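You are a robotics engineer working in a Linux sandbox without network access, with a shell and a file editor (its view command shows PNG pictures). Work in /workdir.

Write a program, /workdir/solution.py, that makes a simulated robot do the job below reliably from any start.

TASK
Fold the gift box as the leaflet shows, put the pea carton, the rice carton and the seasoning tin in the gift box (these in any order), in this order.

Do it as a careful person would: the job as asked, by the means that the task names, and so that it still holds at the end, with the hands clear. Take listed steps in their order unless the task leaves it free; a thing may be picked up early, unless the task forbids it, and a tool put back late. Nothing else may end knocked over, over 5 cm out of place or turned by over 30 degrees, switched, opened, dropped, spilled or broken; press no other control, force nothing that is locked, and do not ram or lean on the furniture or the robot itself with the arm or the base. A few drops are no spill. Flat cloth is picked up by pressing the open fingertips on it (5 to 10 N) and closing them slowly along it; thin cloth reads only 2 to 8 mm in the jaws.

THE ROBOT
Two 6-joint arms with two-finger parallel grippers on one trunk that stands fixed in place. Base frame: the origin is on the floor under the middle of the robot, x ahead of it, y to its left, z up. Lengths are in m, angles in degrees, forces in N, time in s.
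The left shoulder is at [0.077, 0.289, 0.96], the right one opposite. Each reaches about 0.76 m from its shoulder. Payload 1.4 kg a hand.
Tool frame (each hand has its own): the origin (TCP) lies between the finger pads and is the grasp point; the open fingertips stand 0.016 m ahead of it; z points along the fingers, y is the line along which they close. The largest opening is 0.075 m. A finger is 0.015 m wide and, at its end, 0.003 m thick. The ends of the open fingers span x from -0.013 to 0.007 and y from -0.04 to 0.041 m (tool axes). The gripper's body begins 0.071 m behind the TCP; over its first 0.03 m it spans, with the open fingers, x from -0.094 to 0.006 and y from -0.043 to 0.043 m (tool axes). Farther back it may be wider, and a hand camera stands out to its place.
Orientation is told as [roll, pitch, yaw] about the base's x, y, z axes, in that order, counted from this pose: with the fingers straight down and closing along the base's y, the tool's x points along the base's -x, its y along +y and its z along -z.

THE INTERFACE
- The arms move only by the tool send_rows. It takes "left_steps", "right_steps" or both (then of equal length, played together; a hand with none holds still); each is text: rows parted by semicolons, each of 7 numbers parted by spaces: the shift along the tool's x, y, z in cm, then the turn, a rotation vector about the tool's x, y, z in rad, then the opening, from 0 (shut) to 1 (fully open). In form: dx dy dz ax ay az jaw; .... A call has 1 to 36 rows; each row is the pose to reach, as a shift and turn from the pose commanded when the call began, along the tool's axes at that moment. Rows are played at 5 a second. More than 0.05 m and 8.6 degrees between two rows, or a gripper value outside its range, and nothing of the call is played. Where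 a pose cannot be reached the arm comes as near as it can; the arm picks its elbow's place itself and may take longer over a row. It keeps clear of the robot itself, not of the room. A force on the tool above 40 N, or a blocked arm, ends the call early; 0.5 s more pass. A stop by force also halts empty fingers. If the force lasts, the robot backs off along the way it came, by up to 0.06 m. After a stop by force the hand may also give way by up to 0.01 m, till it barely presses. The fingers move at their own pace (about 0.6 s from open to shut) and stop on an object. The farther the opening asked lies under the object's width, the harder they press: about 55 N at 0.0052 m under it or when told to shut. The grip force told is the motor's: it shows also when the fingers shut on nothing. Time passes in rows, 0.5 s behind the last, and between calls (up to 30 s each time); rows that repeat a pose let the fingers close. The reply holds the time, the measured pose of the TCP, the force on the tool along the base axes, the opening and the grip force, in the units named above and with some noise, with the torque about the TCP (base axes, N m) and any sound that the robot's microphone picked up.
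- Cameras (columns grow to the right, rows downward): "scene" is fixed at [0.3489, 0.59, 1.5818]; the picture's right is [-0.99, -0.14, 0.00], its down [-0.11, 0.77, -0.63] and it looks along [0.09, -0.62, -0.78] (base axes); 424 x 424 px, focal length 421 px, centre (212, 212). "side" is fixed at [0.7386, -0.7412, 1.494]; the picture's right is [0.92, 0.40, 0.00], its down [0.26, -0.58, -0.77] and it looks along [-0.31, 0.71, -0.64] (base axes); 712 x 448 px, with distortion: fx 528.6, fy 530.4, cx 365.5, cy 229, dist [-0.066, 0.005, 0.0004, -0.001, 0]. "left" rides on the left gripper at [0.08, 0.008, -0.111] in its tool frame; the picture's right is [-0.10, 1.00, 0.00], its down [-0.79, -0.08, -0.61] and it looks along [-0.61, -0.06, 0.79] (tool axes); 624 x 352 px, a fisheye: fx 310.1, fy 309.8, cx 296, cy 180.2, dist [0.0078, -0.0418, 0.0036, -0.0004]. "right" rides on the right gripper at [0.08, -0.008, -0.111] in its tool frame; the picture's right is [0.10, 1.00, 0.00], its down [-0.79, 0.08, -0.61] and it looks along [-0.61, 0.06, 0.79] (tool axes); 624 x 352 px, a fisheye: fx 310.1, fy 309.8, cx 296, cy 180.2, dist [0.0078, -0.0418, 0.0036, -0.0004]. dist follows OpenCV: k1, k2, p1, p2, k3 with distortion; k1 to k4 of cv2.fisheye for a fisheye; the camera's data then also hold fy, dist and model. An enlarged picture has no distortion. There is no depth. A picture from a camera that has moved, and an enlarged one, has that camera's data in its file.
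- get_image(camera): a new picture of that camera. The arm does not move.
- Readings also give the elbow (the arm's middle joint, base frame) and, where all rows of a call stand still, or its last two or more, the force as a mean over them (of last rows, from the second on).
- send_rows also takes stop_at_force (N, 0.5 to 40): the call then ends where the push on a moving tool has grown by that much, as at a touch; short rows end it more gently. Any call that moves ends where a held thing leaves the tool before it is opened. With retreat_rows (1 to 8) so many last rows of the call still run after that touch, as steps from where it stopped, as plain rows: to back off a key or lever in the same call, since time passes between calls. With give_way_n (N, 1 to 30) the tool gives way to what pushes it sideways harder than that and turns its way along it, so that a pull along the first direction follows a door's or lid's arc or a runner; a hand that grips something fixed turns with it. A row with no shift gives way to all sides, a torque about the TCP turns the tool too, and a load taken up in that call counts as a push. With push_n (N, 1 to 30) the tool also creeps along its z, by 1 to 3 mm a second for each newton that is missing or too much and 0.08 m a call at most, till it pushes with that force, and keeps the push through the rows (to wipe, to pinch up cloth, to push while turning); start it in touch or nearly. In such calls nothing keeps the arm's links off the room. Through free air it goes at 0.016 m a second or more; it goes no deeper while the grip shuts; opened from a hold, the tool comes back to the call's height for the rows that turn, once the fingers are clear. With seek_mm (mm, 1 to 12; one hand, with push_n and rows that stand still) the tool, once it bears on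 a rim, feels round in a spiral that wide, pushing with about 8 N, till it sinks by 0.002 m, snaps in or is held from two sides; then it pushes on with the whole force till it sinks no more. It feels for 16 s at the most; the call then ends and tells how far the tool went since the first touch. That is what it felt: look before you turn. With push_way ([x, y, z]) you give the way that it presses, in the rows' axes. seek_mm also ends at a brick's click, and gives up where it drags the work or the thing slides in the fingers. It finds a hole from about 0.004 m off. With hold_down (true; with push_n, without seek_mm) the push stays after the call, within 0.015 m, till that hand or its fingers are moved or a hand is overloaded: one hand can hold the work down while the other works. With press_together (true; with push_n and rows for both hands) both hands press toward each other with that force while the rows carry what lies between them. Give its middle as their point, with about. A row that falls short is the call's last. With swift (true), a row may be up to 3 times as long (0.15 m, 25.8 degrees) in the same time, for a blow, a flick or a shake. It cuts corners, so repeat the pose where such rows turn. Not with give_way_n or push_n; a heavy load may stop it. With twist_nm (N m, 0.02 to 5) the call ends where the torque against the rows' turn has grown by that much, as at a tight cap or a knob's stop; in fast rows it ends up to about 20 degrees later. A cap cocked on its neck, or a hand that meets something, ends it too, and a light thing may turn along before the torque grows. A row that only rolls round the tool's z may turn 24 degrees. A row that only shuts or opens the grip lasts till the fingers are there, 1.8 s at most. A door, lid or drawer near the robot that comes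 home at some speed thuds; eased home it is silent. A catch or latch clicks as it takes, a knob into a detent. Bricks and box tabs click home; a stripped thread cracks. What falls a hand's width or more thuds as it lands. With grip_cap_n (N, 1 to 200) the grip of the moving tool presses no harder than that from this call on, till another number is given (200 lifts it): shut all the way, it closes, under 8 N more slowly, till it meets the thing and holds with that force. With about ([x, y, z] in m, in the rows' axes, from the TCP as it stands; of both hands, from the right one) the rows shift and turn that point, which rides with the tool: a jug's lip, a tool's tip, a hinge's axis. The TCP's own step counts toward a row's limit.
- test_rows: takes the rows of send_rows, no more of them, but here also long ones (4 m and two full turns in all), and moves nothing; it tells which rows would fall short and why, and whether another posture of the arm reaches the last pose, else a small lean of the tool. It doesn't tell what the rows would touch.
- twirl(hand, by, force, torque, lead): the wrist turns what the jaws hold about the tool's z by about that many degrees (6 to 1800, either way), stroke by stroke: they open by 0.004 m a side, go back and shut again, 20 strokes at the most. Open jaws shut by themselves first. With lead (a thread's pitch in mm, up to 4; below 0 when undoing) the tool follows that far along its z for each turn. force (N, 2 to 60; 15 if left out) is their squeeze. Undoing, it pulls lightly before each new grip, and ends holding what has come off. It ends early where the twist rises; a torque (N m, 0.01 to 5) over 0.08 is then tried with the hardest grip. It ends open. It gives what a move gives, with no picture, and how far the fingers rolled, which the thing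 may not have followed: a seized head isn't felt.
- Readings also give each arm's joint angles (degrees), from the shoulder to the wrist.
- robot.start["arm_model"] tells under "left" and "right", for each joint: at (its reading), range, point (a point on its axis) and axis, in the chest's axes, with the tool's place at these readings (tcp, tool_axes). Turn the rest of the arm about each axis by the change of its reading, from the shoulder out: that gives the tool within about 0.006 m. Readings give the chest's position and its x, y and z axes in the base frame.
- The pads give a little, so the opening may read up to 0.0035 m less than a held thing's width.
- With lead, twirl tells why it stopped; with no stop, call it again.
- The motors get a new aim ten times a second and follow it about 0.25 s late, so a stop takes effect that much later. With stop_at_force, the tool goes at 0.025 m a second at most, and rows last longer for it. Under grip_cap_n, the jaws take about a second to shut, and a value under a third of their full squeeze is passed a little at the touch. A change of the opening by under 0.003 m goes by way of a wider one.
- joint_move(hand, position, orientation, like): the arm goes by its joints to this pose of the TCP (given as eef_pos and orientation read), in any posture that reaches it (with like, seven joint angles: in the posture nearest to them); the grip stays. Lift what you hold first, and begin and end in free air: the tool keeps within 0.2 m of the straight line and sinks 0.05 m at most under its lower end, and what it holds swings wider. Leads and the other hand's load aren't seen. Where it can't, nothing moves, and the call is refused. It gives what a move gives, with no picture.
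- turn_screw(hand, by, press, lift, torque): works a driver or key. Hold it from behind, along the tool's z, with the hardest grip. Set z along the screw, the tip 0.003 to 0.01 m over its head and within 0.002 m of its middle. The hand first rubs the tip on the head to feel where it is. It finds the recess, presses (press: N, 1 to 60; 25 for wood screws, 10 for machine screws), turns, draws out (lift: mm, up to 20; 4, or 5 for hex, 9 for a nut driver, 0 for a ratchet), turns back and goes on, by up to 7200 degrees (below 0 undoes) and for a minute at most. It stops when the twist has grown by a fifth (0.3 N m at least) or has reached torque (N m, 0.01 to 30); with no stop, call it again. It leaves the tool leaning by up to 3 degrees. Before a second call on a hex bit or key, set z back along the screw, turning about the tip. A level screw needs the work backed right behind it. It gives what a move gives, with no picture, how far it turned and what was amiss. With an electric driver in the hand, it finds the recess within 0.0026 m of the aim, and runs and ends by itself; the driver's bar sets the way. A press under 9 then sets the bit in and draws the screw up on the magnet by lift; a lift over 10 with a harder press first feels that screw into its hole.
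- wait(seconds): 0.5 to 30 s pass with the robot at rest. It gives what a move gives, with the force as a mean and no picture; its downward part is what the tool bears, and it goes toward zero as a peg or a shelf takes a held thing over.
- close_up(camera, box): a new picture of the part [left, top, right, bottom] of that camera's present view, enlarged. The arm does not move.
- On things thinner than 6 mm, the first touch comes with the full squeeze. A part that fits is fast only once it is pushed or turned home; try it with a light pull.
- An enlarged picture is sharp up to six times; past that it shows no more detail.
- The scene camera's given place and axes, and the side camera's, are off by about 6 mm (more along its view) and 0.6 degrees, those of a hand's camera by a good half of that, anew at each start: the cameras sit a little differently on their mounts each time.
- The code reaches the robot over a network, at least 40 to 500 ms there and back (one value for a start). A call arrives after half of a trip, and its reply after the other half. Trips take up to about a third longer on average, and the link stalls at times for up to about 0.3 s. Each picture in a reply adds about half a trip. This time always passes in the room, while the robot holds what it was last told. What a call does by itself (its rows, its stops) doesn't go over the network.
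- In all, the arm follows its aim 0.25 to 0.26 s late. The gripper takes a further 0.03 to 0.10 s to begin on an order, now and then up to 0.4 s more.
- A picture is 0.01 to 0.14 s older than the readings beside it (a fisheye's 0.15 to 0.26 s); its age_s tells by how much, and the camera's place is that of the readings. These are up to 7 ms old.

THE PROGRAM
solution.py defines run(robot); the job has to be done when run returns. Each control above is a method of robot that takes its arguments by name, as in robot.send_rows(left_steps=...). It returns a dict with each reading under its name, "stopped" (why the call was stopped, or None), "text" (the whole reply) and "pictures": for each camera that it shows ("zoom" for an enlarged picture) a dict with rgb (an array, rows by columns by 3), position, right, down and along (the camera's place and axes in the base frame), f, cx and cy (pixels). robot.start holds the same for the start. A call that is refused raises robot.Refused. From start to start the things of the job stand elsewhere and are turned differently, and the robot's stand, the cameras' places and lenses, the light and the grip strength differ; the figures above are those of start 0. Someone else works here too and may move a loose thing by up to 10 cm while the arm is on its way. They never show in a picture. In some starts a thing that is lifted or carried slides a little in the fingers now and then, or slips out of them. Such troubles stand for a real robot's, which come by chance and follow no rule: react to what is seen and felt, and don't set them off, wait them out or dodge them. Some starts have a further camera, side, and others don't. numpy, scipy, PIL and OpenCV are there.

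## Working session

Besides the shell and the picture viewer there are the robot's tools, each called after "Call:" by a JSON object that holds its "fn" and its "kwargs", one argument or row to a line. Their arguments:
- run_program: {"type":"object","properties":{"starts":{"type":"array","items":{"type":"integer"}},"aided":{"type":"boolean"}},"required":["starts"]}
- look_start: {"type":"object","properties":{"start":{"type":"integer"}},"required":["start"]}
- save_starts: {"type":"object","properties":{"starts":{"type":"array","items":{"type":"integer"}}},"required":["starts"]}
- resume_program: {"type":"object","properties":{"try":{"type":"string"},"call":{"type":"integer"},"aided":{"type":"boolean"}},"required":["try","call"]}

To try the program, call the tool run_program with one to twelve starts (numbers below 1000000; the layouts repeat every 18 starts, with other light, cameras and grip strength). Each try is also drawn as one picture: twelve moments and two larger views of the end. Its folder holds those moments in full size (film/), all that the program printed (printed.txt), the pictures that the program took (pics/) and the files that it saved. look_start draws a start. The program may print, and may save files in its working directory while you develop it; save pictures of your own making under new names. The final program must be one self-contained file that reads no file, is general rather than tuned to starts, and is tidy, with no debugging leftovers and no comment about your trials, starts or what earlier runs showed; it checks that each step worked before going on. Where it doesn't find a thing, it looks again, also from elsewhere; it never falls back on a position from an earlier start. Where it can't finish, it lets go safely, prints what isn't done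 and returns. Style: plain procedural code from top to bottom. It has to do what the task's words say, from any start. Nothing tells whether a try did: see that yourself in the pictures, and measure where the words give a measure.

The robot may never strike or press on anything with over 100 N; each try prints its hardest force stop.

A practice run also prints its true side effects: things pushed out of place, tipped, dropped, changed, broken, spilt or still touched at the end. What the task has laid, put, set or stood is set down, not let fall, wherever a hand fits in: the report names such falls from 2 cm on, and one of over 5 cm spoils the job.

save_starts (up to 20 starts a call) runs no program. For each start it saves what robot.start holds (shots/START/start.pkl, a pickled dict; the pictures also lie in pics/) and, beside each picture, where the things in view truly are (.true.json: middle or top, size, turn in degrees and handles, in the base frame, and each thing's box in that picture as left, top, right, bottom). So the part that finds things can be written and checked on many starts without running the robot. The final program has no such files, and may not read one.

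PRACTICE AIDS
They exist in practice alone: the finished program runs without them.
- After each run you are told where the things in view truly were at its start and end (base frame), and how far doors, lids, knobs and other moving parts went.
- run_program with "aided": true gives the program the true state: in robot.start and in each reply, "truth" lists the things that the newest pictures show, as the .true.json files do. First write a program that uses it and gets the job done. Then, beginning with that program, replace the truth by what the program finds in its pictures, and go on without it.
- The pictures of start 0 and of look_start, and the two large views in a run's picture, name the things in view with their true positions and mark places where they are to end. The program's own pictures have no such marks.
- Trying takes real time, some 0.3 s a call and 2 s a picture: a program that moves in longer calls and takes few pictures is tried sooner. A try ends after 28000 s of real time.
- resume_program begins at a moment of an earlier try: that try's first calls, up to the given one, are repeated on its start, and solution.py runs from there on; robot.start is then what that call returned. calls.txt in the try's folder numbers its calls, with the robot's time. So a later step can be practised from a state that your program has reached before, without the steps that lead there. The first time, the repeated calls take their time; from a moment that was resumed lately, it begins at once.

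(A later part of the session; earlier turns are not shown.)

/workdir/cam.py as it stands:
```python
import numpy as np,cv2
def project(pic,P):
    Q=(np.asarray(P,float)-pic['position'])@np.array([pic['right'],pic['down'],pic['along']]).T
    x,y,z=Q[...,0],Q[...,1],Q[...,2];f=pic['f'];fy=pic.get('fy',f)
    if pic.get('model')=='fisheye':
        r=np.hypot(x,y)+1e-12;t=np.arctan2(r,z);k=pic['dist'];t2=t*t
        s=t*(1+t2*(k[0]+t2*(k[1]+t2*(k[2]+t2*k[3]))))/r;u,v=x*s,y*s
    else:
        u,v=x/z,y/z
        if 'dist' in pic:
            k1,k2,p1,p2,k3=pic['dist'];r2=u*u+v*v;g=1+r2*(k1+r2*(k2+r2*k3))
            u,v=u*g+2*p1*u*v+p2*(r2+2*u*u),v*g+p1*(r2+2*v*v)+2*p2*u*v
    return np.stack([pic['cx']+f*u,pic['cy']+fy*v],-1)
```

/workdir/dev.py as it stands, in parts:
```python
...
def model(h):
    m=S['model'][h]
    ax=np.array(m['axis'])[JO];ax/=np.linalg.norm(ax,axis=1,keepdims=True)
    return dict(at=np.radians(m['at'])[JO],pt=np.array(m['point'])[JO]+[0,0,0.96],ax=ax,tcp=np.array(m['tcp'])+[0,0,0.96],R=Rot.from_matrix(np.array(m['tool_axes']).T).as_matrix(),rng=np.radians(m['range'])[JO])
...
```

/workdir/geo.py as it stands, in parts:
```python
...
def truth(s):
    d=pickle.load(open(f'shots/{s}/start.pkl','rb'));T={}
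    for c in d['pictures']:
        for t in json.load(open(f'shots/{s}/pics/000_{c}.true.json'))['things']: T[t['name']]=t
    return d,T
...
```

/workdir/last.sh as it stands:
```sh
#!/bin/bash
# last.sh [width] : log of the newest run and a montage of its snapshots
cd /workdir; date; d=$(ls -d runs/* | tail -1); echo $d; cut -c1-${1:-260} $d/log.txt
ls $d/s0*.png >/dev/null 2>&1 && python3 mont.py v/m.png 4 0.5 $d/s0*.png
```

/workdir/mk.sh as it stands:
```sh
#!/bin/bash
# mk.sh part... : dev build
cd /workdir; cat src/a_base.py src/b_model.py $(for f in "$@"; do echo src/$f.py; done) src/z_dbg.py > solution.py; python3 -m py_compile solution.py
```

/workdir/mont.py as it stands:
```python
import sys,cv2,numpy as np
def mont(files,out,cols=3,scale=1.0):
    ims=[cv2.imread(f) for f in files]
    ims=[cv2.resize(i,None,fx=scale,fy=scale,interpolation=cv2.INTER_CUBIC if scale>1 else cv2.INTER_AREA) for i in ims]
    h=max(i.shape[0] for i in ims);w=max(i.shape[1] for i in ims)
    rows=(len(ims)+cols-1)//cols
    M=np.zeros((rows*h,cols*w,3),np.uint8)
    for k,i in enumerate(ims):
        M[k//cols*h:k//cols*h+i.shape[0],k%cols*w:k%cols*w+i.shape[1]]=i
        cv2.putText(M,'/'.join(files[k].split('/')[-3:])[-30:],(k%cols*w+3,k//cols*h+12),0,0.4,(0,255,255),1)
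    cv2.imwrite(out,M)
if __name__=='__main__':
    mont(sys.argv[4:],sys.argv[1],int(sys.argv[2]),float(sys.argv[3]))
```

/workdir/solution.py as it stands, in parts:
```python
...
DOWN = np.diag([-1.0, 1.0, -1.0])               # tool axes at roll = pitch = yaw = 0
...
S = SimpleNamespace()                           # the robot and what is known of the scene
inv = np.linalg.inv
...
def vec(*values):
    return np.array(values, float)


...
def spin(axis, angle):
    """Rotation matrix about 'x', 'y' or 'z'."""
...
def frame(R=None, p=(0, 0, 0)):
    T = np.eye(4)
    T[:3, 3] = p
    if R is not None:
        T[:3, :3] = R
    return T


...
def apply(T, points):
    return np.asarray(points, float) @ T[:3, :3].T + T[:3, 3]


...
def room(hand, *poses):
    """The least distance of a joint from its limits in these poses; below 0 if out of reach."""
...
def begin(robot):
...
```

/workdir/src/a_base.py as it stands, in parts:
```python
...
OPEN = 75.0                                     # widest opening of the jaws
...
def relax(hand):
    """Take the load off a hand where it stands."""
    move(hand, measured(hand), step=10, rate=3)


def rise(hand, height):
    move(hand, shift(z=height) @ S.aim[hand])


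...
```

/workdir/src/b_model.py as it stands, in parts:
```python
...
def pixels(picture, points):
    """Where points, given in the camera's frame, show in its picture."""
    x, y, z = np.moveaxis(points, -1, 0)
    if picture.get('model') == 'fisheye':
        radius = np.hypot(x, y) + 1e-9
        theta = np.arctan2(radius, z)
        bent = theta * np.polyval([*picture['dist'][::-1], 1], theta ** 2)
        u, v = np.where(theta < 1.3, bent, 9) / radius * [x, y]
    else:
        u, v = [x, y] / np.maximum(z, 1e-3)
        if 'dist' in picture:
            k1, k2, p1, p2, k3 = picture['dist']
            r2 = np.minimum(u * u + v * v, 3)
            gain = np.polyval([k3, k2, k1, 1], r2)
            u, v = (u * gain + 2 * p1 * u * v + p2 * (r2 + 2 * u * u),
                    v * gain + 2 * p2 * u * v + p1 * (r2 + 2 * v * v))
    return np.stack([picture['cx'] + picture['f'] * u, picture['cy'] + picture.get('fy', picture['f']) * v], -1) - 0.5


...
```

Call:
{"fn": "resume_program", "kwargs": {
  "try": "033_start14",
  "call": 122,
  "aided": true
}}

```text
start 14: the program crashed; ended at 228 s after 12 calls; force stops 0; side effects: gift front is still touched; gift right side is still touched; gift right inner is still touched; picture: runs/037_start14/film.png
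truly, at the start (base frame, m): gift box middle [0.41, 0.142, 0.741], turned -94.0 degrees; pea carton middle [0.53, -0.313, 0.772], turned -153.0 degrees; gift box inside top [0.414, 0.142, 0.743], turned -94.0 degrees; rice carton middle [0.492, -0.238, 0.772], turned -153.0 degrees; seasoning tin middle [0.615, -0.223, 0.772], turned 117.0 degrees; gift box front wall middle [0.314, 0.149, 0.741], turned to 0.0 degrees (shut 90.0, open 0.0); gift box right front ear middle [0.306, 0.008, 0.741], turned to 0.0 degrees (shut 90.0, open 0.0); gift box right outer wall middle [0.401, 0.003, 0.741], turned to 0.0 degrees (shut 90.0, open 0.0); gift box right wall top middle [0.399, -0.027, 0.741], turned to 0.0 degrees (shut 90.0, open 0.0); gift box right inner wall middle [0.397, -0.056, 0.741], turned to 0.0 degrees (shut 90.0, open 0.0); gift box back wall middle [0.505, 0.136, 0.741], turned to 0.0 degrees (shut 90.0, open 0.0); gift box right back ear middle [0.495, -0.004, 0.741], turned to 0.0 degrees (shut 90.0, open 0.0); gift box left front ear middle [0.325, 0.289, 0.741], turned to 0.0 degrees (shut 90.0, open 0.0); gift box left outer wall middle [0.419, 0.282, 0.741], turned to 0.0 degrees (shut 90.0, open 0.0); gift box left wall top middle [0.421, 0.312, 0.741], turned to 0.0 degrees (shut 90.0, open 0.0); gift box left back ear middle [0.513, 0.277, 0.741], turned to 0.0 degrees (shut 90.0, open 0.0)
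truly, at the end (base frame, m): gift box middle [0.345, 0.228, 0.741], turned 89.0 degrees; pea carton middle [0.53, -0.313, 0.772], turned -153.0 degrees; gift box inside top [0.341, 0.228, 0.743], turned 89.0 degrees; rice carton middle [0.492, -0.238, 0.772], turned -153.0 degrees; seasoning tin middle [0.615, -0.223, 0.772], turned 117.0 degrees; gift box right inner wall middle [0.348, 0.335, 0.771], turned to 110.0 degrees (shut 90.0, open 0.0); gift box right outer wall middle [0.348, 0.342, 0.768], turned to 90.0 degrees (shut 90.0, open 0.0); gift box right wall top middle [0.348, 0.338, 0.796], turned to 70.1 degrees (shut 90.0, open 0.0); gift box right front ear middle [0.386, 0.337, 0.767], turned to 89.6 degrees (shut 90.0, open 0.0); gift box right back ear middle [0.308, 0.339, 0.769], turned to 89.6 degrees (shut 90.0, open 0.0); gift box left front ear middle [0.411, 0.086, 0.767], turned to -1.1 degrees (shut 90.0, open 0.0); gift box front wall middle [0.414, 0.227, 0.768], turned to 89.5 degrees (shut 90.0, open 0.0); gift box left outer wall middle [0.341, 0.088, 0.742], turned to 0.8 degrees (shut 90.0, open 0.0); gift box left wall top middle [0.341, 0.059, 0.742], turned to 1.3 degrees (shut 90.0, open 0.0); gift box back wall middle [0.274, 0.23, 0.768], turned to 86.1 degrees (shut 90.0, open 0.0); gift box left inner wall middle [0.34, 0.029, 0.744], turned to 1.3 degrees (shut 90.0, open 0.0)
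truly, parts that move: gift box front wall turns from 90 (shut) to 0 (open) degrees: 0 at the start, 0 to 89.9 on the way, 89.5 at the end; gift box right front ear turns from 90 (shut) to 0 (open) degrees: 0 at the start, 0 to 90 on the way, 89.6 at the end; gift box right outer wall turns from 90 (shut) to 0 (open) degrees: 0 at the start, 0 to 90.5 on the way, 90 at the end; gift box right wall top turns from 90 (shut) to 0 (open) degrees: 0 at the start, -0.1 to 98.2 on the way, 70.1 at the end; gift box right inner wall turns from 90 (shut) to 0 (open) degrees: 0 at the start, 0 to 110 on the way, 110 at the end; gift box back wall turns from 90 (shut) to 0 (open) degrees: 0 at the start, 0 to 87.8 on the way, 86.1 at the end; gift box right back ear turns from 90 (shut) to 0 (open) degrees: 0 at the start, 0 to 90 on the way, 89.6 at the end; gift box left front ear turns from 90 (shut) to 0 (open) degrees: 0 at the start, -1.1 to 0 on the way, -1.1 at the end
Traceback (most recent call last):
  File "solution.py", line 813, in run
    roll_end()
    ~~~~~~~~^^
  File "solution.py", line 791, in roll_end
    dbg('squeezed', hand); dbg_snap('roll', 'right', apply(S.box, (0, 106, 20)), 80)
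                           ~~~~~~~~^^^^^^^^^^^^^^^^^^^^^^^^^^^^^^^^^^^^^^^^^^^^^^^^^
  File "solution.py", line 865, in dbg_snap
    pic = S.dbgcam[cam]; Q = apply(inv(pic['pose']), P); uv = pixels(pic, Q); w = pic['f'] * r / Q[2]; H, W = pic['rgb'].shape[:2]
                                                              ~~~~~~^^^^^^^^
  File "solution.py", line 314, in pixels
    u, v = np.where(theta < 1.3, bent, 9) / radius * [x, y]
           ~~~~~~~~~~~~~~~~~~~~~~~~~~~~~~~~~~~~~~~~^~~~~~~~
TypeError: can't multiply sequence by non-int of type 'numpy.float64'
```

```bash
cd /workdir && sed -i 's|u, v = np.where(theta < 1.3, bent, 9) / radius \* \[x, y\]|u, v = np.where(theta < 1.3, bent, 9) / radius * np.array([x, y])|; s|u, v = \[x, y\] / np.maximum(z, 1e-3)|u, v = np.array([x, y]) / np.maximum(z, 1e-3)|' src/b_model.py && ./mk.sh c_drag d_walls e_ends state x2
```

```text
(no output)
```

Call:
{"fn": "resume_program", "kwargs": {
  "try": "033_start14",
  "call": 122,
  "aided": true
}}

```text
start 14: the program ran to its end; ended at 245 s after 34 calls; force stops 0; side effects: gift front is still touched; picture: runs/038_start14/film.png
truly, at the start (base frame, m): gift box middle [0.41, 0.142, 0.741], turned -94.0 degrees; pea carton middle [0.53, -0.313, 0.772], turned -153.0 degrees; gift box inside top [0.414, 0.142, 0.743], turned -94.0 degrees; rice carton middle [0.492, -0.238, 0.772], turned -153.0 degrees; seasoning tin middle [0.615, -0.223, 0.772], turned 117.0 degrees; gift box front wall middle [0.314, 0.149, 0.741], turned to 0.0 degrees (shut 90.0, open 0.0); gift box right front ear middle [0.306, 0.008, 0.741], turned to 0.0 degrees (shut 90.0, open 0.0); gift box right outer wall middle [0.401, 0.003, 0.741], turned to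 0.0 degrees (shut 90.0, open 0.0); gift box right wall top middle [0.399, -0.027, 0.741], turned to 0.0 degrees (shut 90.0, open 0.0); gift box right inner wall middle [0.397, -0.056, 0.741], turned to 0.0 degrees (shut 90.0, open 0.0); gift box back wall middle [0.505, 0.136, 0.741], turned to 0.0 degrees (shut 90.0, open 0.0); gift box right back ear middle [0.495, -0.004, 0.741], turned to 0.0 degrees (shut 90.0, open 0.0); gift box left front ear middle [0.325, 0.289, 0.741], turned to 0.0 degrees (shut 90.0, open 0.0); gift box left outer wall middle [0.419, 0.282, 0.741], turned to 0.0 degrees (shut 90.0, open 0.0); gift box left wall top middle [0.421, 0.312, 0.741], turned to 0.0 degrees (shut 90.0, open 0.0); gift box left back ear middle [0.513, 0.277, 0.741], turned to 0.0 degrees (shut 90.0, open 0.0)
truly, at the end (base frame, m): gift box middle [0.344, 0.228, 0.741], turned 89.0 degrees; pea carton middle [0.53, -0.313, 0.772], turned -153.0 degrees; gift box inside top [0.34, 0.228, 0.743], turned 89.0 degrees; rice carton middle [0.492, -0.238, 0.772], turned -153.0 degrees; seasoning tin middle [0.615, -0.223, 0.772], turned 117.0 degrees; gift box left front ear middle [0.411, 0.086, 0.767], turned to -1.0 degrees (shut 90.0, open 0.0); gift box right wall top middle [0.346, 0.339, 0.795], turned to 88.8 degrees (shut 90.0, open 0.0); gift box right back ear middle [0.306, 0.339, 0.769], turned to 89.6 degrees (shut 90.0, open 0.0); gift box front wall middle [0.413, 0.227, 0.768], turned to 89.1 degrees (shut 90.0, open 0.0); gift box right inner wall middle [0.346, 0.335, 0.769], turned to 90.5 degrees (shut 90.0, open 0.0); gift box right outer wall middle [0.346, 0.342, 0.768], turned to 89.4 degrees (shut 90.0, open 0.0); gift box left outer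 wall middle [0.341, 0.088, 0.742], turned to 0.7 degrees (shut 90.0, open 0.0); gift box right front ear middle [0.385, 0.338, 0.767], turned to 89.6 degrees (shut 90.0, open 0.0); gift box left wall top middle [0.34, 0.059, 0.742], turned to 1.2 degrees (shut 90.0, open 0.0); gift box back wall middle [0.273, 0.23, 0.768], turned to 86.0 degrees (shut 90.0, open 0.0); gift box left inner wall middle [0.339, 0.029, 0.744], turned to 1.3 degrees (shut 90.0, open 0.0)
truly, parts that move: gift box front wall turns from 90 (shut) to 0 (open) degrees: 0 at the start, 0 to 89.9 on the way, 89.1 at the end; gift box right front ear turns from 90 (shut) to 0 (open) degrees: 0 at the start, 0 to 90 on the way, 89.6 at the end; gift box right outer wall turns from 90 (shut) to 0 (open) degrees: 0 at the start, 0 to 90.5 on the way, 89.4 at the end; gift box right wall top turns from 90 (shut) to 0 (open) degrees: 0 at the start, -0.1 to 98.1 on the way, 88.8 at the end; gift box right inner wall turns from 90 (shut) to 0 (open) degrees: 0 at the start, 0 to 108.2 on the way, 90.5 at the end; gift box back wall turns from 90 (shut) to 0 (open) degrees: 0 at the start, 0 to 86 on the way, 86 at the end; gift box right back ear turns from 90 (shut) to 0 (open) degrees: 0 at the start, 0 to 90 on the way, 89.6 at the end; gift box left front ear turns from 90 (shut) to 0 (open) degrees: 0 at the start, -1.1 to 0 on the way, -1 at the end
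ures'])
time_s: 240.1
left_eef_pos: [0.3558, 0.3381, 0.8096]
left_orientation: [2.0, -2.7, -92.4]
left_contact_force: [0.7, -1.1, 18.7]
left_wrist_torque: [-0.05, 0.14, 0.07]
left_opening: 0.0705
left_finger_force: 0.1
left_joint angles: [-0.5, 16.0, 0.0, 127.8, 34.3, 87.2, -92.8]
left_elbow: [0.153, 0.301, 1.2141]
right_eef_pos: [0.411, 0.1411, 0.7846]
right_orientation: [1.9, -32.9, 85.5]
right_contact_force: [0.6, 0.0, 7.9]
right_wrist_torque: [0.15, 0.13, 0.01]
right_opening: 0.002
right_finger_force: 51.9
right_joint angles: [47.7, 60.8, 0.0, 60.0, 33.3, 69.0, -33.5]
right_elbow: [0.2292, -0.115, 1.089]
left joints allow a turn about the tool's z of: [20.0, -220.0]
chest position: [-0.0002, -0.0002, 0.9598]
chest axes: [[1.0, 0.0, 0.0003], [0.0, 1.0, 0.0003], [-0.0003, -0.0003, 1.0]] dict_keys(['stopped', 'text', 'time_s', 'left_eef_pos', 'left_orientation', 'left_contact_force', 'left_wrist_torque', 'left_opening', 'left_finger_force', 'left_joint angles', 'left_elbow', 'right_eef_pos', 'right_orientation', 'right_contact_force', 'right_wrist_torque', 'right_opening', 'right_finger_force', 'right_joint angles', 'right_elbow', "left joints allow a turn about the tool's z of", 'chest position', 'chest axes', 'truth', 'pictures'])
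time_s: 241.8
left_eef_pos: [0.3535, 0.3385, 0.8079]
left_orientation: [1.7, -2.6, -92.4]
left_contact_force: [-0.3, -0.5, 23.4]
left_wrist_torque: [-0.02, 0.21, 0.04]
left_opening: 0.0705
left_finger_force: 0.1
left_joint angles: [-0.4, 16.1, 0.0, 128.1, 34.2, 87.3, -92.7]
left_elbow: [0.153, 0.301, 1.2141]
right_eef_pos: [0.411, 0.1411, 0.7845]
right_orientation: [1.9, -32.9, 85.5]
right_contact_force: [0.7, -0.8, 7.4]
right_wrist_torque: [0.05, 0.1, 0.0]
right_opening: 0.002
right_finger_force: 51.7
right_joint angles: [47.7, 60.8, 0.0, 60.0, 33.2, 69.0, -33.5]
right_elbow: [0.2292, -0.115, 1.089]
left joints allow a turn about the tool's z of: [20.0, -220.0]
chest position: [-0.0002, -0.0003, 0.9598]
chest axes: [[1.0, 0.0, 0.0003], [0.0, 1.0, 0.0003], [-0.0003, -0.0003, 1.0]] dict_keys(['stopped', 'text', 'time_s', 'left_eef_pos', 'left_orientation', 'left_contact_force', 'left_wrist_torque', 'left_opening', 'left_finger_force', 'left_joint angles', 'left_elbow', 'right_eef_pos', 'right_orientation', 'right_contact_force', 'right_wrist_torque', 'right_opening', 'right_finger_force', 'right_joint angles', 'right_elbow', "left joints allow a turn about the tool's z of", 'chest position', 'chest axes', 'truth', 'pictures'])
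```

```bash
cd /workdir && ./last.sh 330 | tail -14; tail -30 $(ls -d runs/* | tail -1)/printed.txt | cut -c1-600
```

```text
 214 lowered | l tip [ -0.  204.5  10.9] lean -41.6 F [-0.  3. -0.] o0.0 g39 | r tip [ 62.  -89.2  28. ] lean 1.4 F [3. 2. 9.] o2.0 g52 | box [346, 229, 742] h88 t0 e--=-22 e-+=82 e++=80 E+=10 i+=4 t+=5 w+=89
 218 upright | l tip [ -2.6 102.9  45.9] lean -13.9 F [2. 4. 1.] o0.0 g39 | box [346, 228, 741] h88 t0 e--?-22 e-+=90 e++=90 E+=90 t+=11 w-=85 w+=89
 220 up | l tip [ -2.  114.7  70.5] lean -11.6 F [ 2.  3. -2.] o0.0 g39 | box [345, 227, 742] h89 t0 e--?-22 e-+=90 e++=90 E+=90 t+=12 w-=84 w+=90
 225 swept | l tip [  0.3 109.1  18.5] lean 0.6 F [-2. -1.  4.] o33.9 g1 | box [345, 228, 741] h89 t0 e--?-22 e-+=90 e++=90 E+=89 i+=60 t+=98 w-=86 w+=89
 226 22 | l tip [  0.7 107.5  17.9] lean -0.4 F [0. 2. 7.] o18.0 g26 | box [345, 228, 741] h88 t0 e--?-22 e-+=90 e++=90 E+=90 i+=91 t+=77 w-=86 w+=90
 227 squeezed | l tip [  0.6 111.8  17.3] lean 0.3 F [2. 1. 1.] o8.4 g52 | box [345, 229, 742] h88 t0 e--?-22 e-+=90 e++=90 E+=90 i+=108 t+=72 w-=86 w+=89
 231 rolled | l tip [ -1.9 111.8  73.5] lean 0.5 F [-1.  0. -1.] o30.4 g0 | box [345, 229, 742] h88 t0 e--?-22 e-+=90 e++=90 E+=90 i+=105 t+=74 w-=86 w+=89
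 231 SAVE state004
   !! ['heard: click, click']
 237 top 4 | l tip [ -1.4 110.7  62.2] lean -0.2 F [ 1. -0.  8.] o70.5 g0 | box [345, 229, 741] h88 t0 e--?-22 e-+=90 e++=90 E+=90 i+=98 t+=81 w-=86 w+=89
 238 top 10 | l tip [ -2.4 111.3  61.1] lean -0.4 F [ 0. -1. 14.] o70.5 g0 | box [345, 229, 741] h88 t0 e--?-22 e-+=90 e++=90 E+=90 i+=98 t+=81 w-=86 w+=89
 240 top 16 | l tip [ -2.8 110.3  59.4] lean -0.7 F [ 1. -1. 19.] o70.5 g0 | box [345, 229, 741] h88 t0 e--?-22 e-+=90 e++=90 E+=90 i+=91 t+=88 w-=86 w+=89
 242 top 22 | l tip [ -5.2 110.6  57.7] lean -1.0 F [-0. -1. 23.] o70.5 g0 | box [345, 229, 741] h88 t0 e--?-22 e-+=90 e++=90 E+=90 i+=90 t+=89 w-=86 w+=89
 244 done | l tip [-48.7  96.6 102. ] lean -9.6 F [-2. -1. -1.] o70.5 g0 | box [344, 228, 741] h89 t0 e--?-22 e-+=90 e++=90 E+=89 i+=90 t+=89 w-=86 w+=89
right_orientation: [1.9, -32.9, 85.5]
right_contact_force: [0.6, 0.0, 7.9]
right_wrist_torque: [0.15, 0.13, 0.01]
right_opening: 0.002
right_finger_force: 51.9
right_joint angles: [47.7, 60.8, 0.0, 60.0, 33.3, 69.0, -33.5]
right_elbow: [0.2292, -0.115, 1.089]
left joints allow a turn about the tool's z of: [20.0, -220.0]
chest position: [-0.0002, -0.0002, 0.9598]
chest axes: [[1.0, 0.0, 0.0003], [0.0, 1.0, 0.0003], [-0.0003, -0.0003, 1.0]] dict_keys(['stopped', 'text', 'time_s', 'left_eef_pos', 'left_orientation', 'left_contact_force', 'left_wrist_torque', 'left_opening', 'left_finger_force', 'left_joint angles', 'left_elbow', 'right_eef_pos', 'right_orientation', 'right_contact_force', 'right_wrist_torque', 'right_opening', 'right_finger_force', 'right_joint angles', 'right_elbow', "left joints allow a turn about the tool's z of", 'chest position', 'chest axes', 'truth', 'pictures'])
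time_s: 241.8
left_eef_pos: [0.3535, 0.3385, 0.8079]
left_orientation: [1.7, -2.6, -92.4]
left_contact_force: [-0.3, -0.5, 23.4]
left_wrist_torque: [-0.02, 0.21, 0.04]
left_opening: 0.0705
left_finger_force: 0.1
left_joint angles: [-0.4, 16.1, 0.0, 128.1, 34.2, 87.3, -92.7]
left_elbow: [0.153, 0.301, 1.2141]
right_eef_pos: [0.411, 0.1411, 0.7845]
right_orientation: [1.9, -32.9, 85.5]
right_contact_force: [0.7, -0.8, 7.4]
right_wrist_torque: [0.05, 0.1, 0.0]
right_opening: 0.002
right_finger_force: 51.7
right_joint angles: [47.7, 60.8, 0.0, 60.0, 33.2, 69.0, -33.5]
right_elbow: [0.2292, -0.115, 1.089]
left joints allow a turn about the tool's z of: [20.0, -220.0]
chest position: [-0.0002, -0.0003, 0.9598]
chest axes: [[1.0, 0.0, 0.0003], [0.0, 1.0, 0.0003], [-0.0003, -0.0003, 1.0]] dict_keys(['stopped', 'text', 'time_s', 'left_eef_pos', 'left_orientation', 'left_contact_force', 'left_wrist_torque', 'left_opening', 'left_finger_force', 'left_joint angles', 'left_elbow', 'right_eef_pos', 'right_orientation', 'right_contact_force', 'right_wrist_torque', 'right_opening', 'right_finger_force', 'right_joint angles', 'right_elbow', "left joints allow a turn about the tool's z of", 'chest position', 'chest axes', 'truth', 'pictures'])
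```

View /workdir/v/m.png

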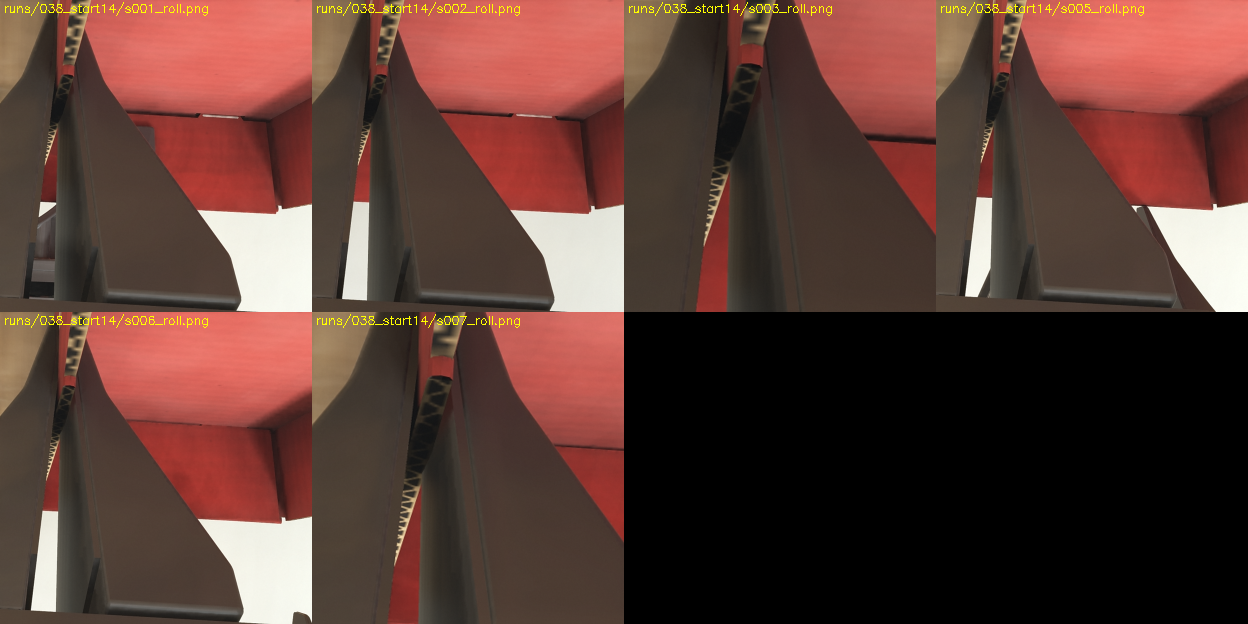

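```bash
cd /workdir
python3 mont.py v/a.png 6 0.62 $(for i in $(seq 0 17); do echo shots/$i/pics/000_scene.png; done); cat geo.py; cat t6.py; cat ortho.py | head -50
```

```text
import json,pickle,numpy as np
def truth(s):
    d=pickle.load(open(f'shots/{s}/start.pkl','rb'));T={}
    for c in d['pictures']:
        for t in json.load(open(f'shots/{s}/pics/000_{c}.true.json'))['things']: T[t['name']]=t
    return d,T
if __name__=='__main__':
    acc={}
    for s in range(18):
        d,T=truth(s)
        b=T['gift box'];c=np.array(b['centre']);a=np.radians(b['yaw'])
        R=np.array([[np.cos(a),np.sin(a),0],[-np.sin(a),np.cos(a),0],[0,0,1]])
        for n,t in T.items():
            if 'moves' in t:
                for k in('centre','pivot'): acc.setdefault((n,k),[]).append(R@(np.array(t[k])-c))
                for h in t.get('handles',[]): acc.setdefault((n,'h'),[]).append(R@(np.array(h)-c))
    for k in sorted(acc): print(k,np.round(np.mean(acc[k],0)*1000,1),len(acc[k]))
import sys,os,time;sys.path.insert(0,'/workdir')
from geo import truth
import warnings;warnings.simplefilter('ignore')
import solution as m,pickle,numpy as np
for s in range(18):
    d,T=truth(s)
    class R: start=d
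    m.begin(R);b=T['gift box'];row=[];t=time.time()
    for cams in(['scene'],['side'],['left'],['scene','left']):
        B=m.search_box([m.prepare(d['pictures'][c]) for c in cams])
        row.append(None if B is None else np.r_[B[:2,3]-1000*np.array(b['centre'][:2]),m.wrap(m.heading(B)-b['yaw'],180)].round().astype(int).tolist())
    print(s,row,round(time.time()-t,1))
import numpy as np, cv2, pickle, json, sys
from geo import truth
from cam import project
def ortho(pic,z=0.74,res=0.004,x0=0.0,x1=0.9,y0=-0.6,y1=0.8):
    xs=np.arange(x1,x0,-res);ys=np.arange(y1,y0,-res)
    P=np.stack([*np.meshgrid(xs,ys,indexing='ij'),np.full((len(xs),len(ys)),z)],-1)
    uv=project(pic,P).astype(np.float32)
    return cv2.remap(pic['rgb'],uv[...,0],uv[...,1],cv2.INTER_LINEAR)
if __name__=='__main__':
    out=[]
    for s in range(18):
        st,T=truth(s);im=ortho(st['pictures']['side'])[:,:,::-1].copy()
        f=lambda x,y:(int((0.8-y)/0.004),int((0.9-x)/0.004))
        for y in(0.3,-0.3):
            cv2.circle(im,f(0.06,y),120,(255,255,0),1);cv2.circle(im,f(0.06,y),3,(255,255,0),-1)
        cv2.line(im,f(0,0),f(0.9,0),(0,255,0),1)
        cv2.putText(im,str(s),(5,20),0,0.7,(255,255,255),2);out.append(im)
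    cv2.imwrite('v/a.png',np.vstack([np.hstack(out[i:i+4]+[out[0]*0]*(4-len(out[i:i+4]))) for i in range(0,18,4)]))
    print(json.dumps(T['gift box left inner wall']));print(json.dumps(T['gift box']));print(list(T))
```

View /workdir/v/a.png

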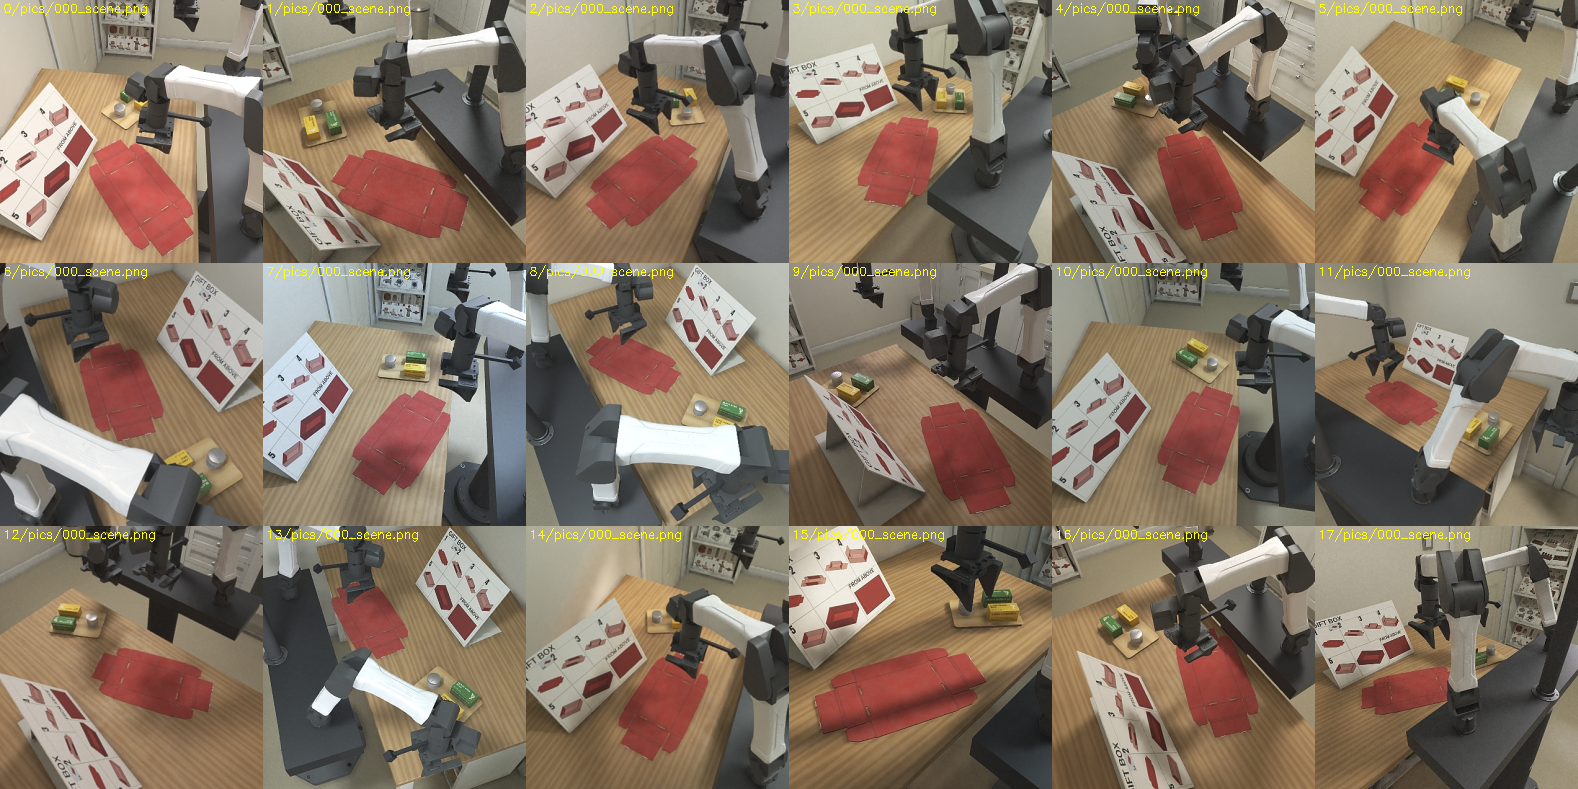

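```bash
cd /workdir && python3 ortho.py >/dev/null; python3 mont.py v/b.png 4 0.6 $(for i in $(seq 0 17); do echo shots/$i/pics/000_left.png; done); python3 - <<'E'
from geo import truth
import numpy as np
for s in range(18):
    d,T=truth(s)
    print(s,[ (n[:4],(np.array(T[n]['centre'][:2])*1000).astype(int).tolist(),int(T[n]['yaw'])) for n in ('gift box','pea carton','rice carton','seasoning tin') if n in T], np.round(d['left_eef_pos'],2), np.round(d['right_eef_pos'],2))
E
```

```text
0 [('gift', [394, 172], 131), ('pea ', [487, -289], -124), ('rice', [418, -242], -124), ('seas', [518, -170], 146)] [0.32 0.11 0.95] [ 0.25 -0.48  1.02]
1 [('gift', [365, 141], -52), ('pea ', [450, -229], 82), ('rice', [533, -240], 82), ('seas', [475, -349], -8)] [0.32 0.1  0.98] [ 0.24 -0.49  1.01]
2 [('gift', [415, 250], 74), ('pea ', [499, -177], -56), ('rice', [429, -224], -56), ('seas', [399, -104], -146)] [0.38 0.18 0.95] [ 0.28 -0.44  0.95]
3 [('gift', [391, 289], 118), ('pea ', [395, -123], 123), ('rice', [465, -77], 123), ('seas', [494, -197], 33)] [0.34 0.21 0.95] [ 0.32 -0.09  0.95]
4 [('gift', [367, 310], -110), ('pea ', [379, -203], -59), ('rice', [307, -246], -59), ('seas', [284, -124], -149)] [0.32 0.23 0.95] [ 0.27 -0.04  0.95]
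5 [('gift', [507, 171], -94), ('pea ', [514, -190], 3), ('rice', [519, -274], 3), ('seas', [401, -239], -87)] [0.31 0.11 0.95] [ 0.31 -0.54  0.95]
6 [('gift', [413, 98], 82), ('pea ', [437, -361], -174), ('rice', [428, -278], -174), ('seas', [548, -307], 96)] [0.27 0.06 1.  ] [ 0.22 -0.51  1.01]
7 [('gift', [446, 97], 69), ('pea ', [464, -302], -176), ('rice', [458, -219], -176), ('seas', [577, -252], 94)] [0.27 0.06 0.99] [ 0.29 -0.57  0.95]
8 [('gift', [400, 224], 118), ('pea ', [612, -220], -55), ('rice', [543, -268], -55), ('seas', [511, -149], -145)] [0.34 0.19 0.95] [ 0.27 -0.46  1.01]
9 [('gift', [386, 311], 68), ('pea ', [518, -198], 111), ('rice', [596, -167], 111), ('seas', [599, -291], 21)] [0.33 0.22 0.95] [ 0.28 -0.44  1.  ]
10 [('gift', [432, 185], -105), ('pea ', [536, -172], -31), ('rice', [493, -243], -31), ('seas', [415, -148], -121)] [0.25 0.1  1.01] [ 0.33 -0.52  0.95]
11 [('gift', [455, 202], -99), ('pea ', [445, -312], 178), ('rice', [448, -228], 178), ('seas', [562, -274], 88)] [0.3  0.14 0.98] [ 0.31 -0.55  0.95]
12 [('gift', [493, 263], -70), ('pea ', [513, -199], -61), ('rice', [440, -240], -61), ('seas', [420, -118], -151)] [0.3  0.15 1.02] [ 0.32 -0.09  0.95]
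13 [('gift', [354, 178], -82), ('pea ', [576, -327], -66), ('rice', [500, -362], -66), ('seas', [490, -239], -156)] [0.26 0.09 1.  ] [ 0.29 -0.57  0.95]
14 [('gift', [410, 142], -94), ('pea ', [530, -313], -153), ('rice', [492, -238], -153), ('seas', [615, -223], 117)] [0.32 0.08 0.95] [ 0.3  -0.56  0.95]
15 [('gift', [433, 376], -113), ('pea ', [482, -123], -132), ('rice', [420, -67], -132), ('seas', [528, -8], 138)] [0.32 0.24 1.02] [ 0.3  -0.39  0.95]
16 [('gift', [300, 203], -109), ('pea ', [536, -197], -79), ('rice', [453, -212], -79), ('seas', [474, -91], -169)] [0.36 0.17 0.95] [ 0.27 -0.46  1.01]
17 [('gift', [411, 215], -118), ('pea ', [328, -114], 72), ('rice', [408, -140], 72), ('seas', [332, -237], -18)] [0.28 0.18 1.01] [ 0.32 -0.09  0.95]Traceback (most recent call last):
  File "/workdir/ortho.py", line 19, in <module>
    print(json.dumps(T['gift box left inner wall']));print(json.dumps(T['gift box']));print(list(T))
                     ~^^^^^^^^^^^^^^^^^^^^^^^^^^^^
KeyError: 'gift box left inner wall'
```

View /workdir/v/a.png

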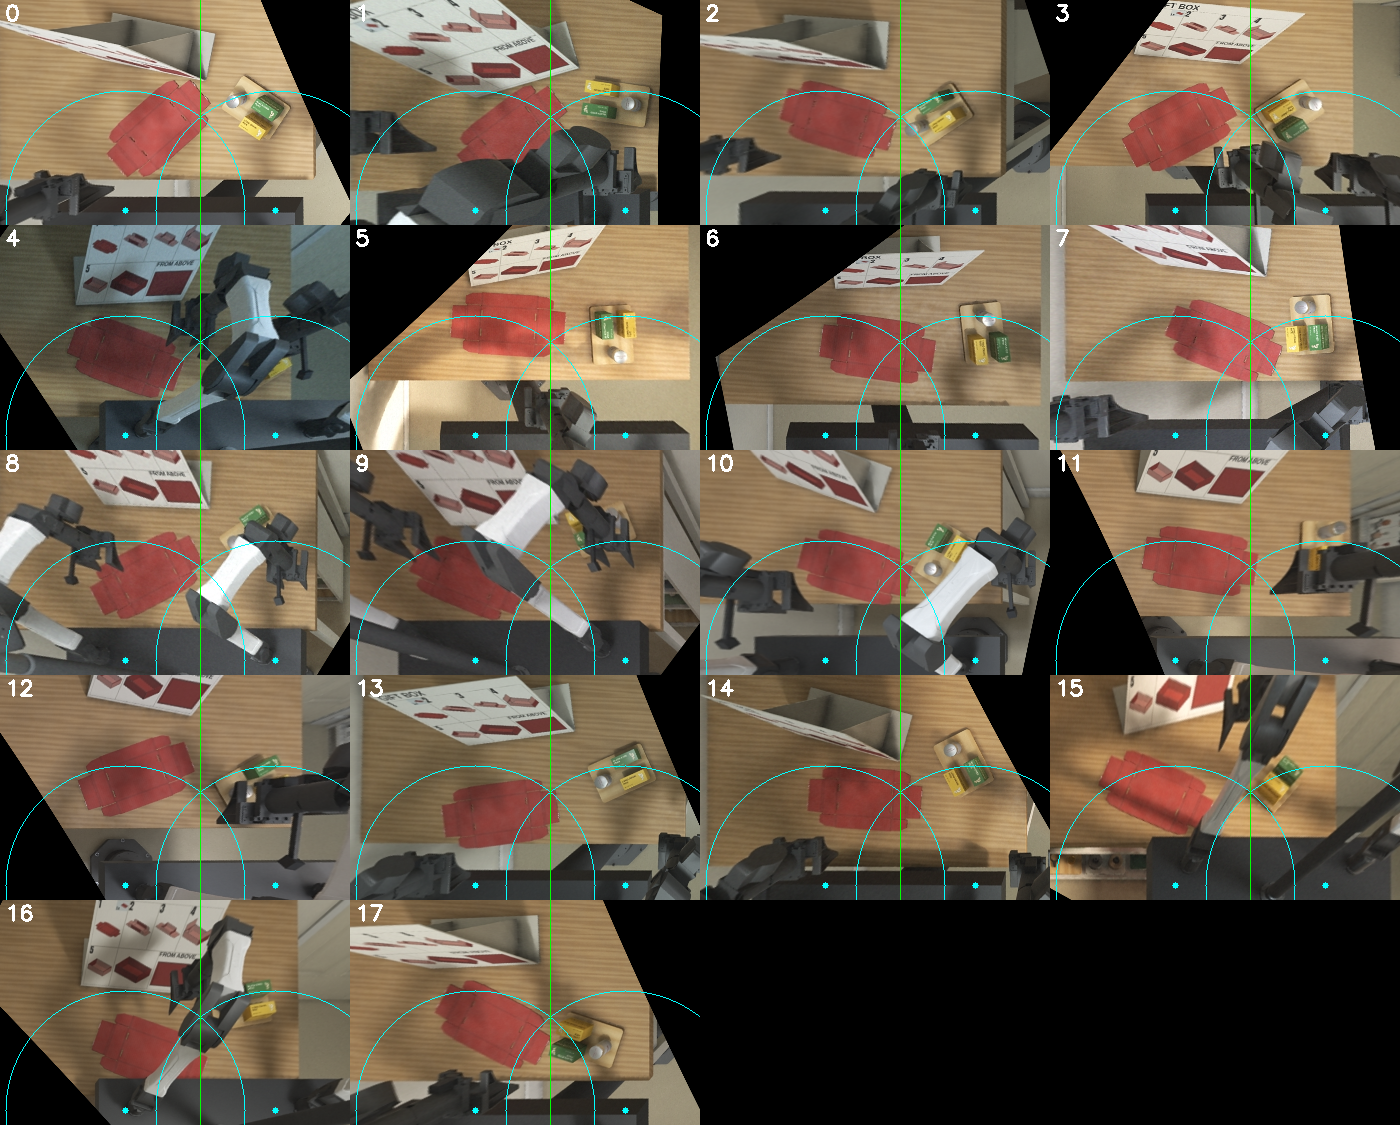

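View /workdir/v/b.png

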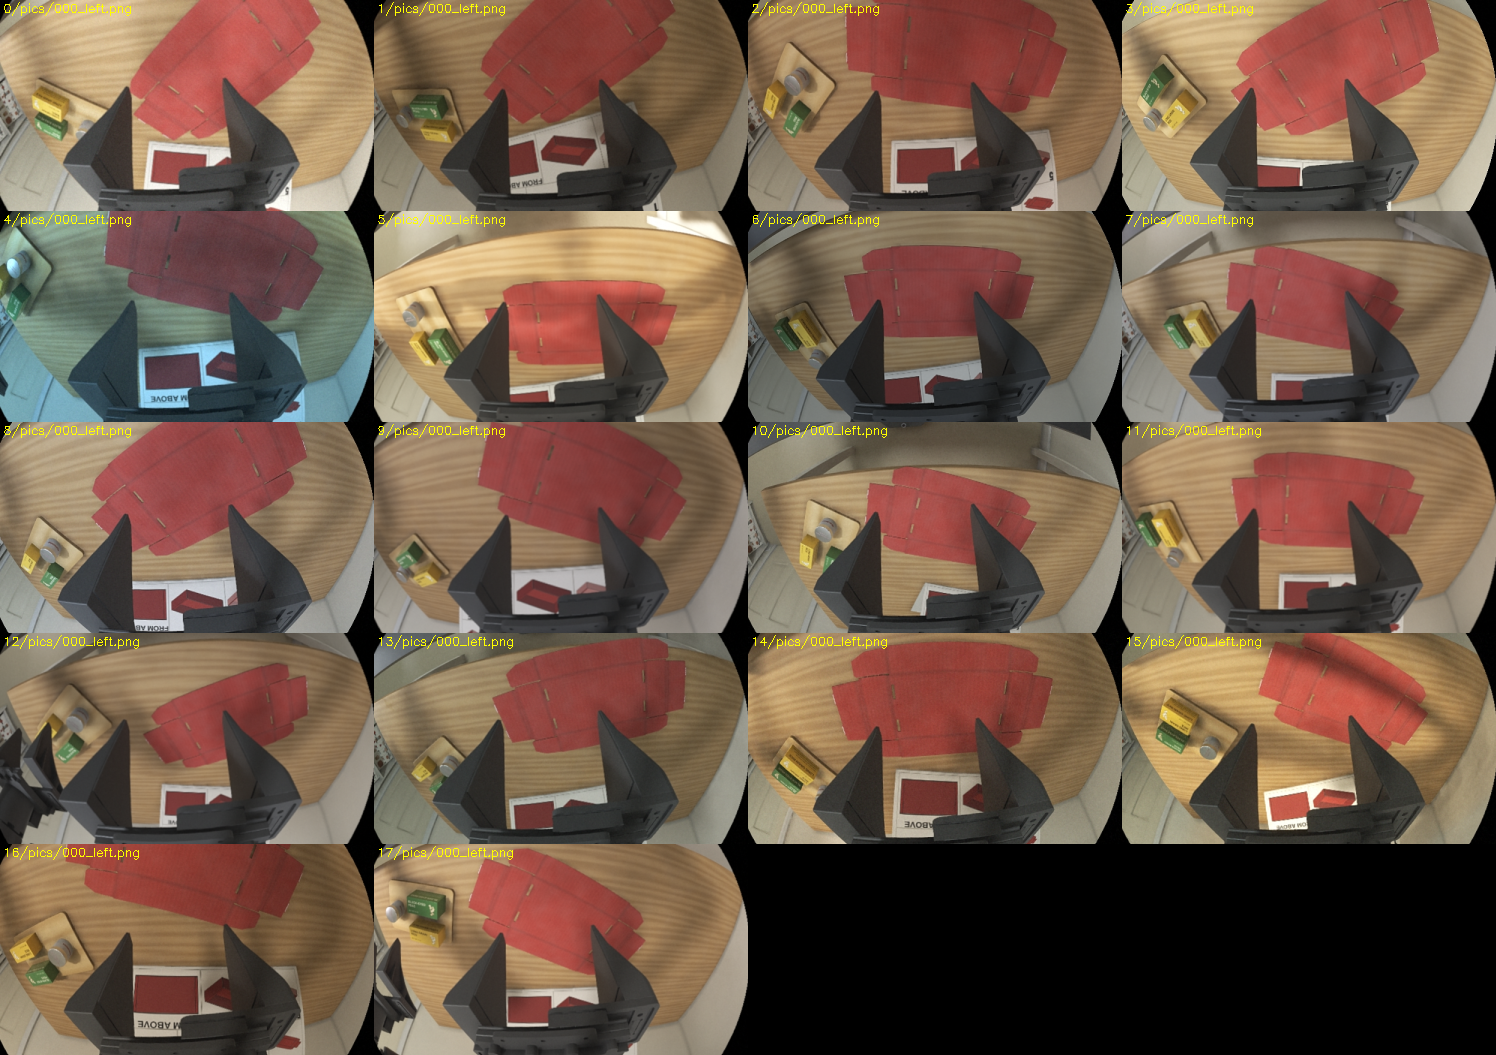

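```bash
cd /workdir && cat > t9.py <<'E'
import sys;sys.path.insert(0,'/workdir')
from geo import truth
import warnings;warnings.simplefilter('ignore')
import solution as m,numpy as np
from solution import *
d,T=truth(14)
class R: start=d
m.begin(R)
M=S.model['right']
tool=frame(np.array(M['tool_axes']).T,1000*vec(*M['tcp']))
for j in range(7): print(j,M['range'][j],apply(inv(tool),1000*vec(*M['point'][j])),tool[:3,:3].T@vec(*M['axis'][j]), 1000*vec(*M['point'][j]))
for z in (785,850):
  for yaw in (0,90,-90):
    row=[]
    for r in range(440,660,20):
        for tilt in range(0,60,2):
            P=frame(spin('y',-tilt)@spin('z',yaw)@DOWN,(60+r,-300,z))
            if room('right',P)>5: break
        row.append((r,tilt))
    print(z,yaw,row)
E
python3 t9.py
```

```text
0 [-148.0, 173.0] [239.1 255.6  31.5] [ 0. -0. -1.] [  60.  -300.   -40.9]
1 [-88.0, 118.0] [224.2 241.7  -9.2] [-0.7  0.7 -0. ] [  74.9 -313.3    0. ]
2 [0.0, 0.0] [224.2 241.7  -9.2] [0. 0. 0.] [  74.9 -313.3    0. ]
3 [2.0, 175.0] [ 145.   166.7 -249.7] [-0.7  0.7 -0. ] [ 154.4 -384.5  241.5]
4 [-88.0, 88.0] [ -43.4   -0.8 -240.3] [-0.7  0.7 -0. ] [ 342.3 -552.7  234.5]
5 [2.0, 178.0] [ -73.5  -26.3 -166.2] [ 0.7  0.7 -0. ] [ 372.2 -579.5  160.8]
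6 [-118.0, 118.0] [ -44.    0. -131.] [-0. -0.  1.] [ 342.7 -553.7  125.2]
785 0 [(440, 0), (460, 0), (480, 0), (500, 4), (520, 8), (540, 14), (560, 18), (580, 22), (600, 28), (620, 32), (640, 36)]
785 90 [(440, 0), (460, 0), (480, 0), (500, 0), (520, 0), (540, 4), (560, 8), (580, 12), (600, 18), (620, 22), (640, 28)]
785 -90 [(440, 0), (460, 0), (480, 0), (500, 0), (520, 0), (540, 4), (560, 8), (580, 12), (600, 18), (620, 22), (640, 28)]
850 0 [(440, 0), (460, 0), (480, 2), (500, 8), (520, 12), (540, 16), (560, 20), (580, 26), (600, 30), (620, 34), (640, 40)]
850 90 [(440, 0), (460, 0), (480, 0), (500, 0), (520, 2), (540, 6), (560, 10), (580, 16), (600, 20), (620, 24), (640, 30)]
850 -90 [(440, 0), (460, 0), (480, 0), (500, 0), (520, 2), (540, 6), (560, 10), (580, 16), (600, 20), (620, 24), (640, 30)]
```

```bash
cd /workdir && python3 mont.py v/b.png 4 0.6 $(for i in $(seq 0 17); do echo shots/$i/pics/000_right.png; done)
```

```text
(no output)
```

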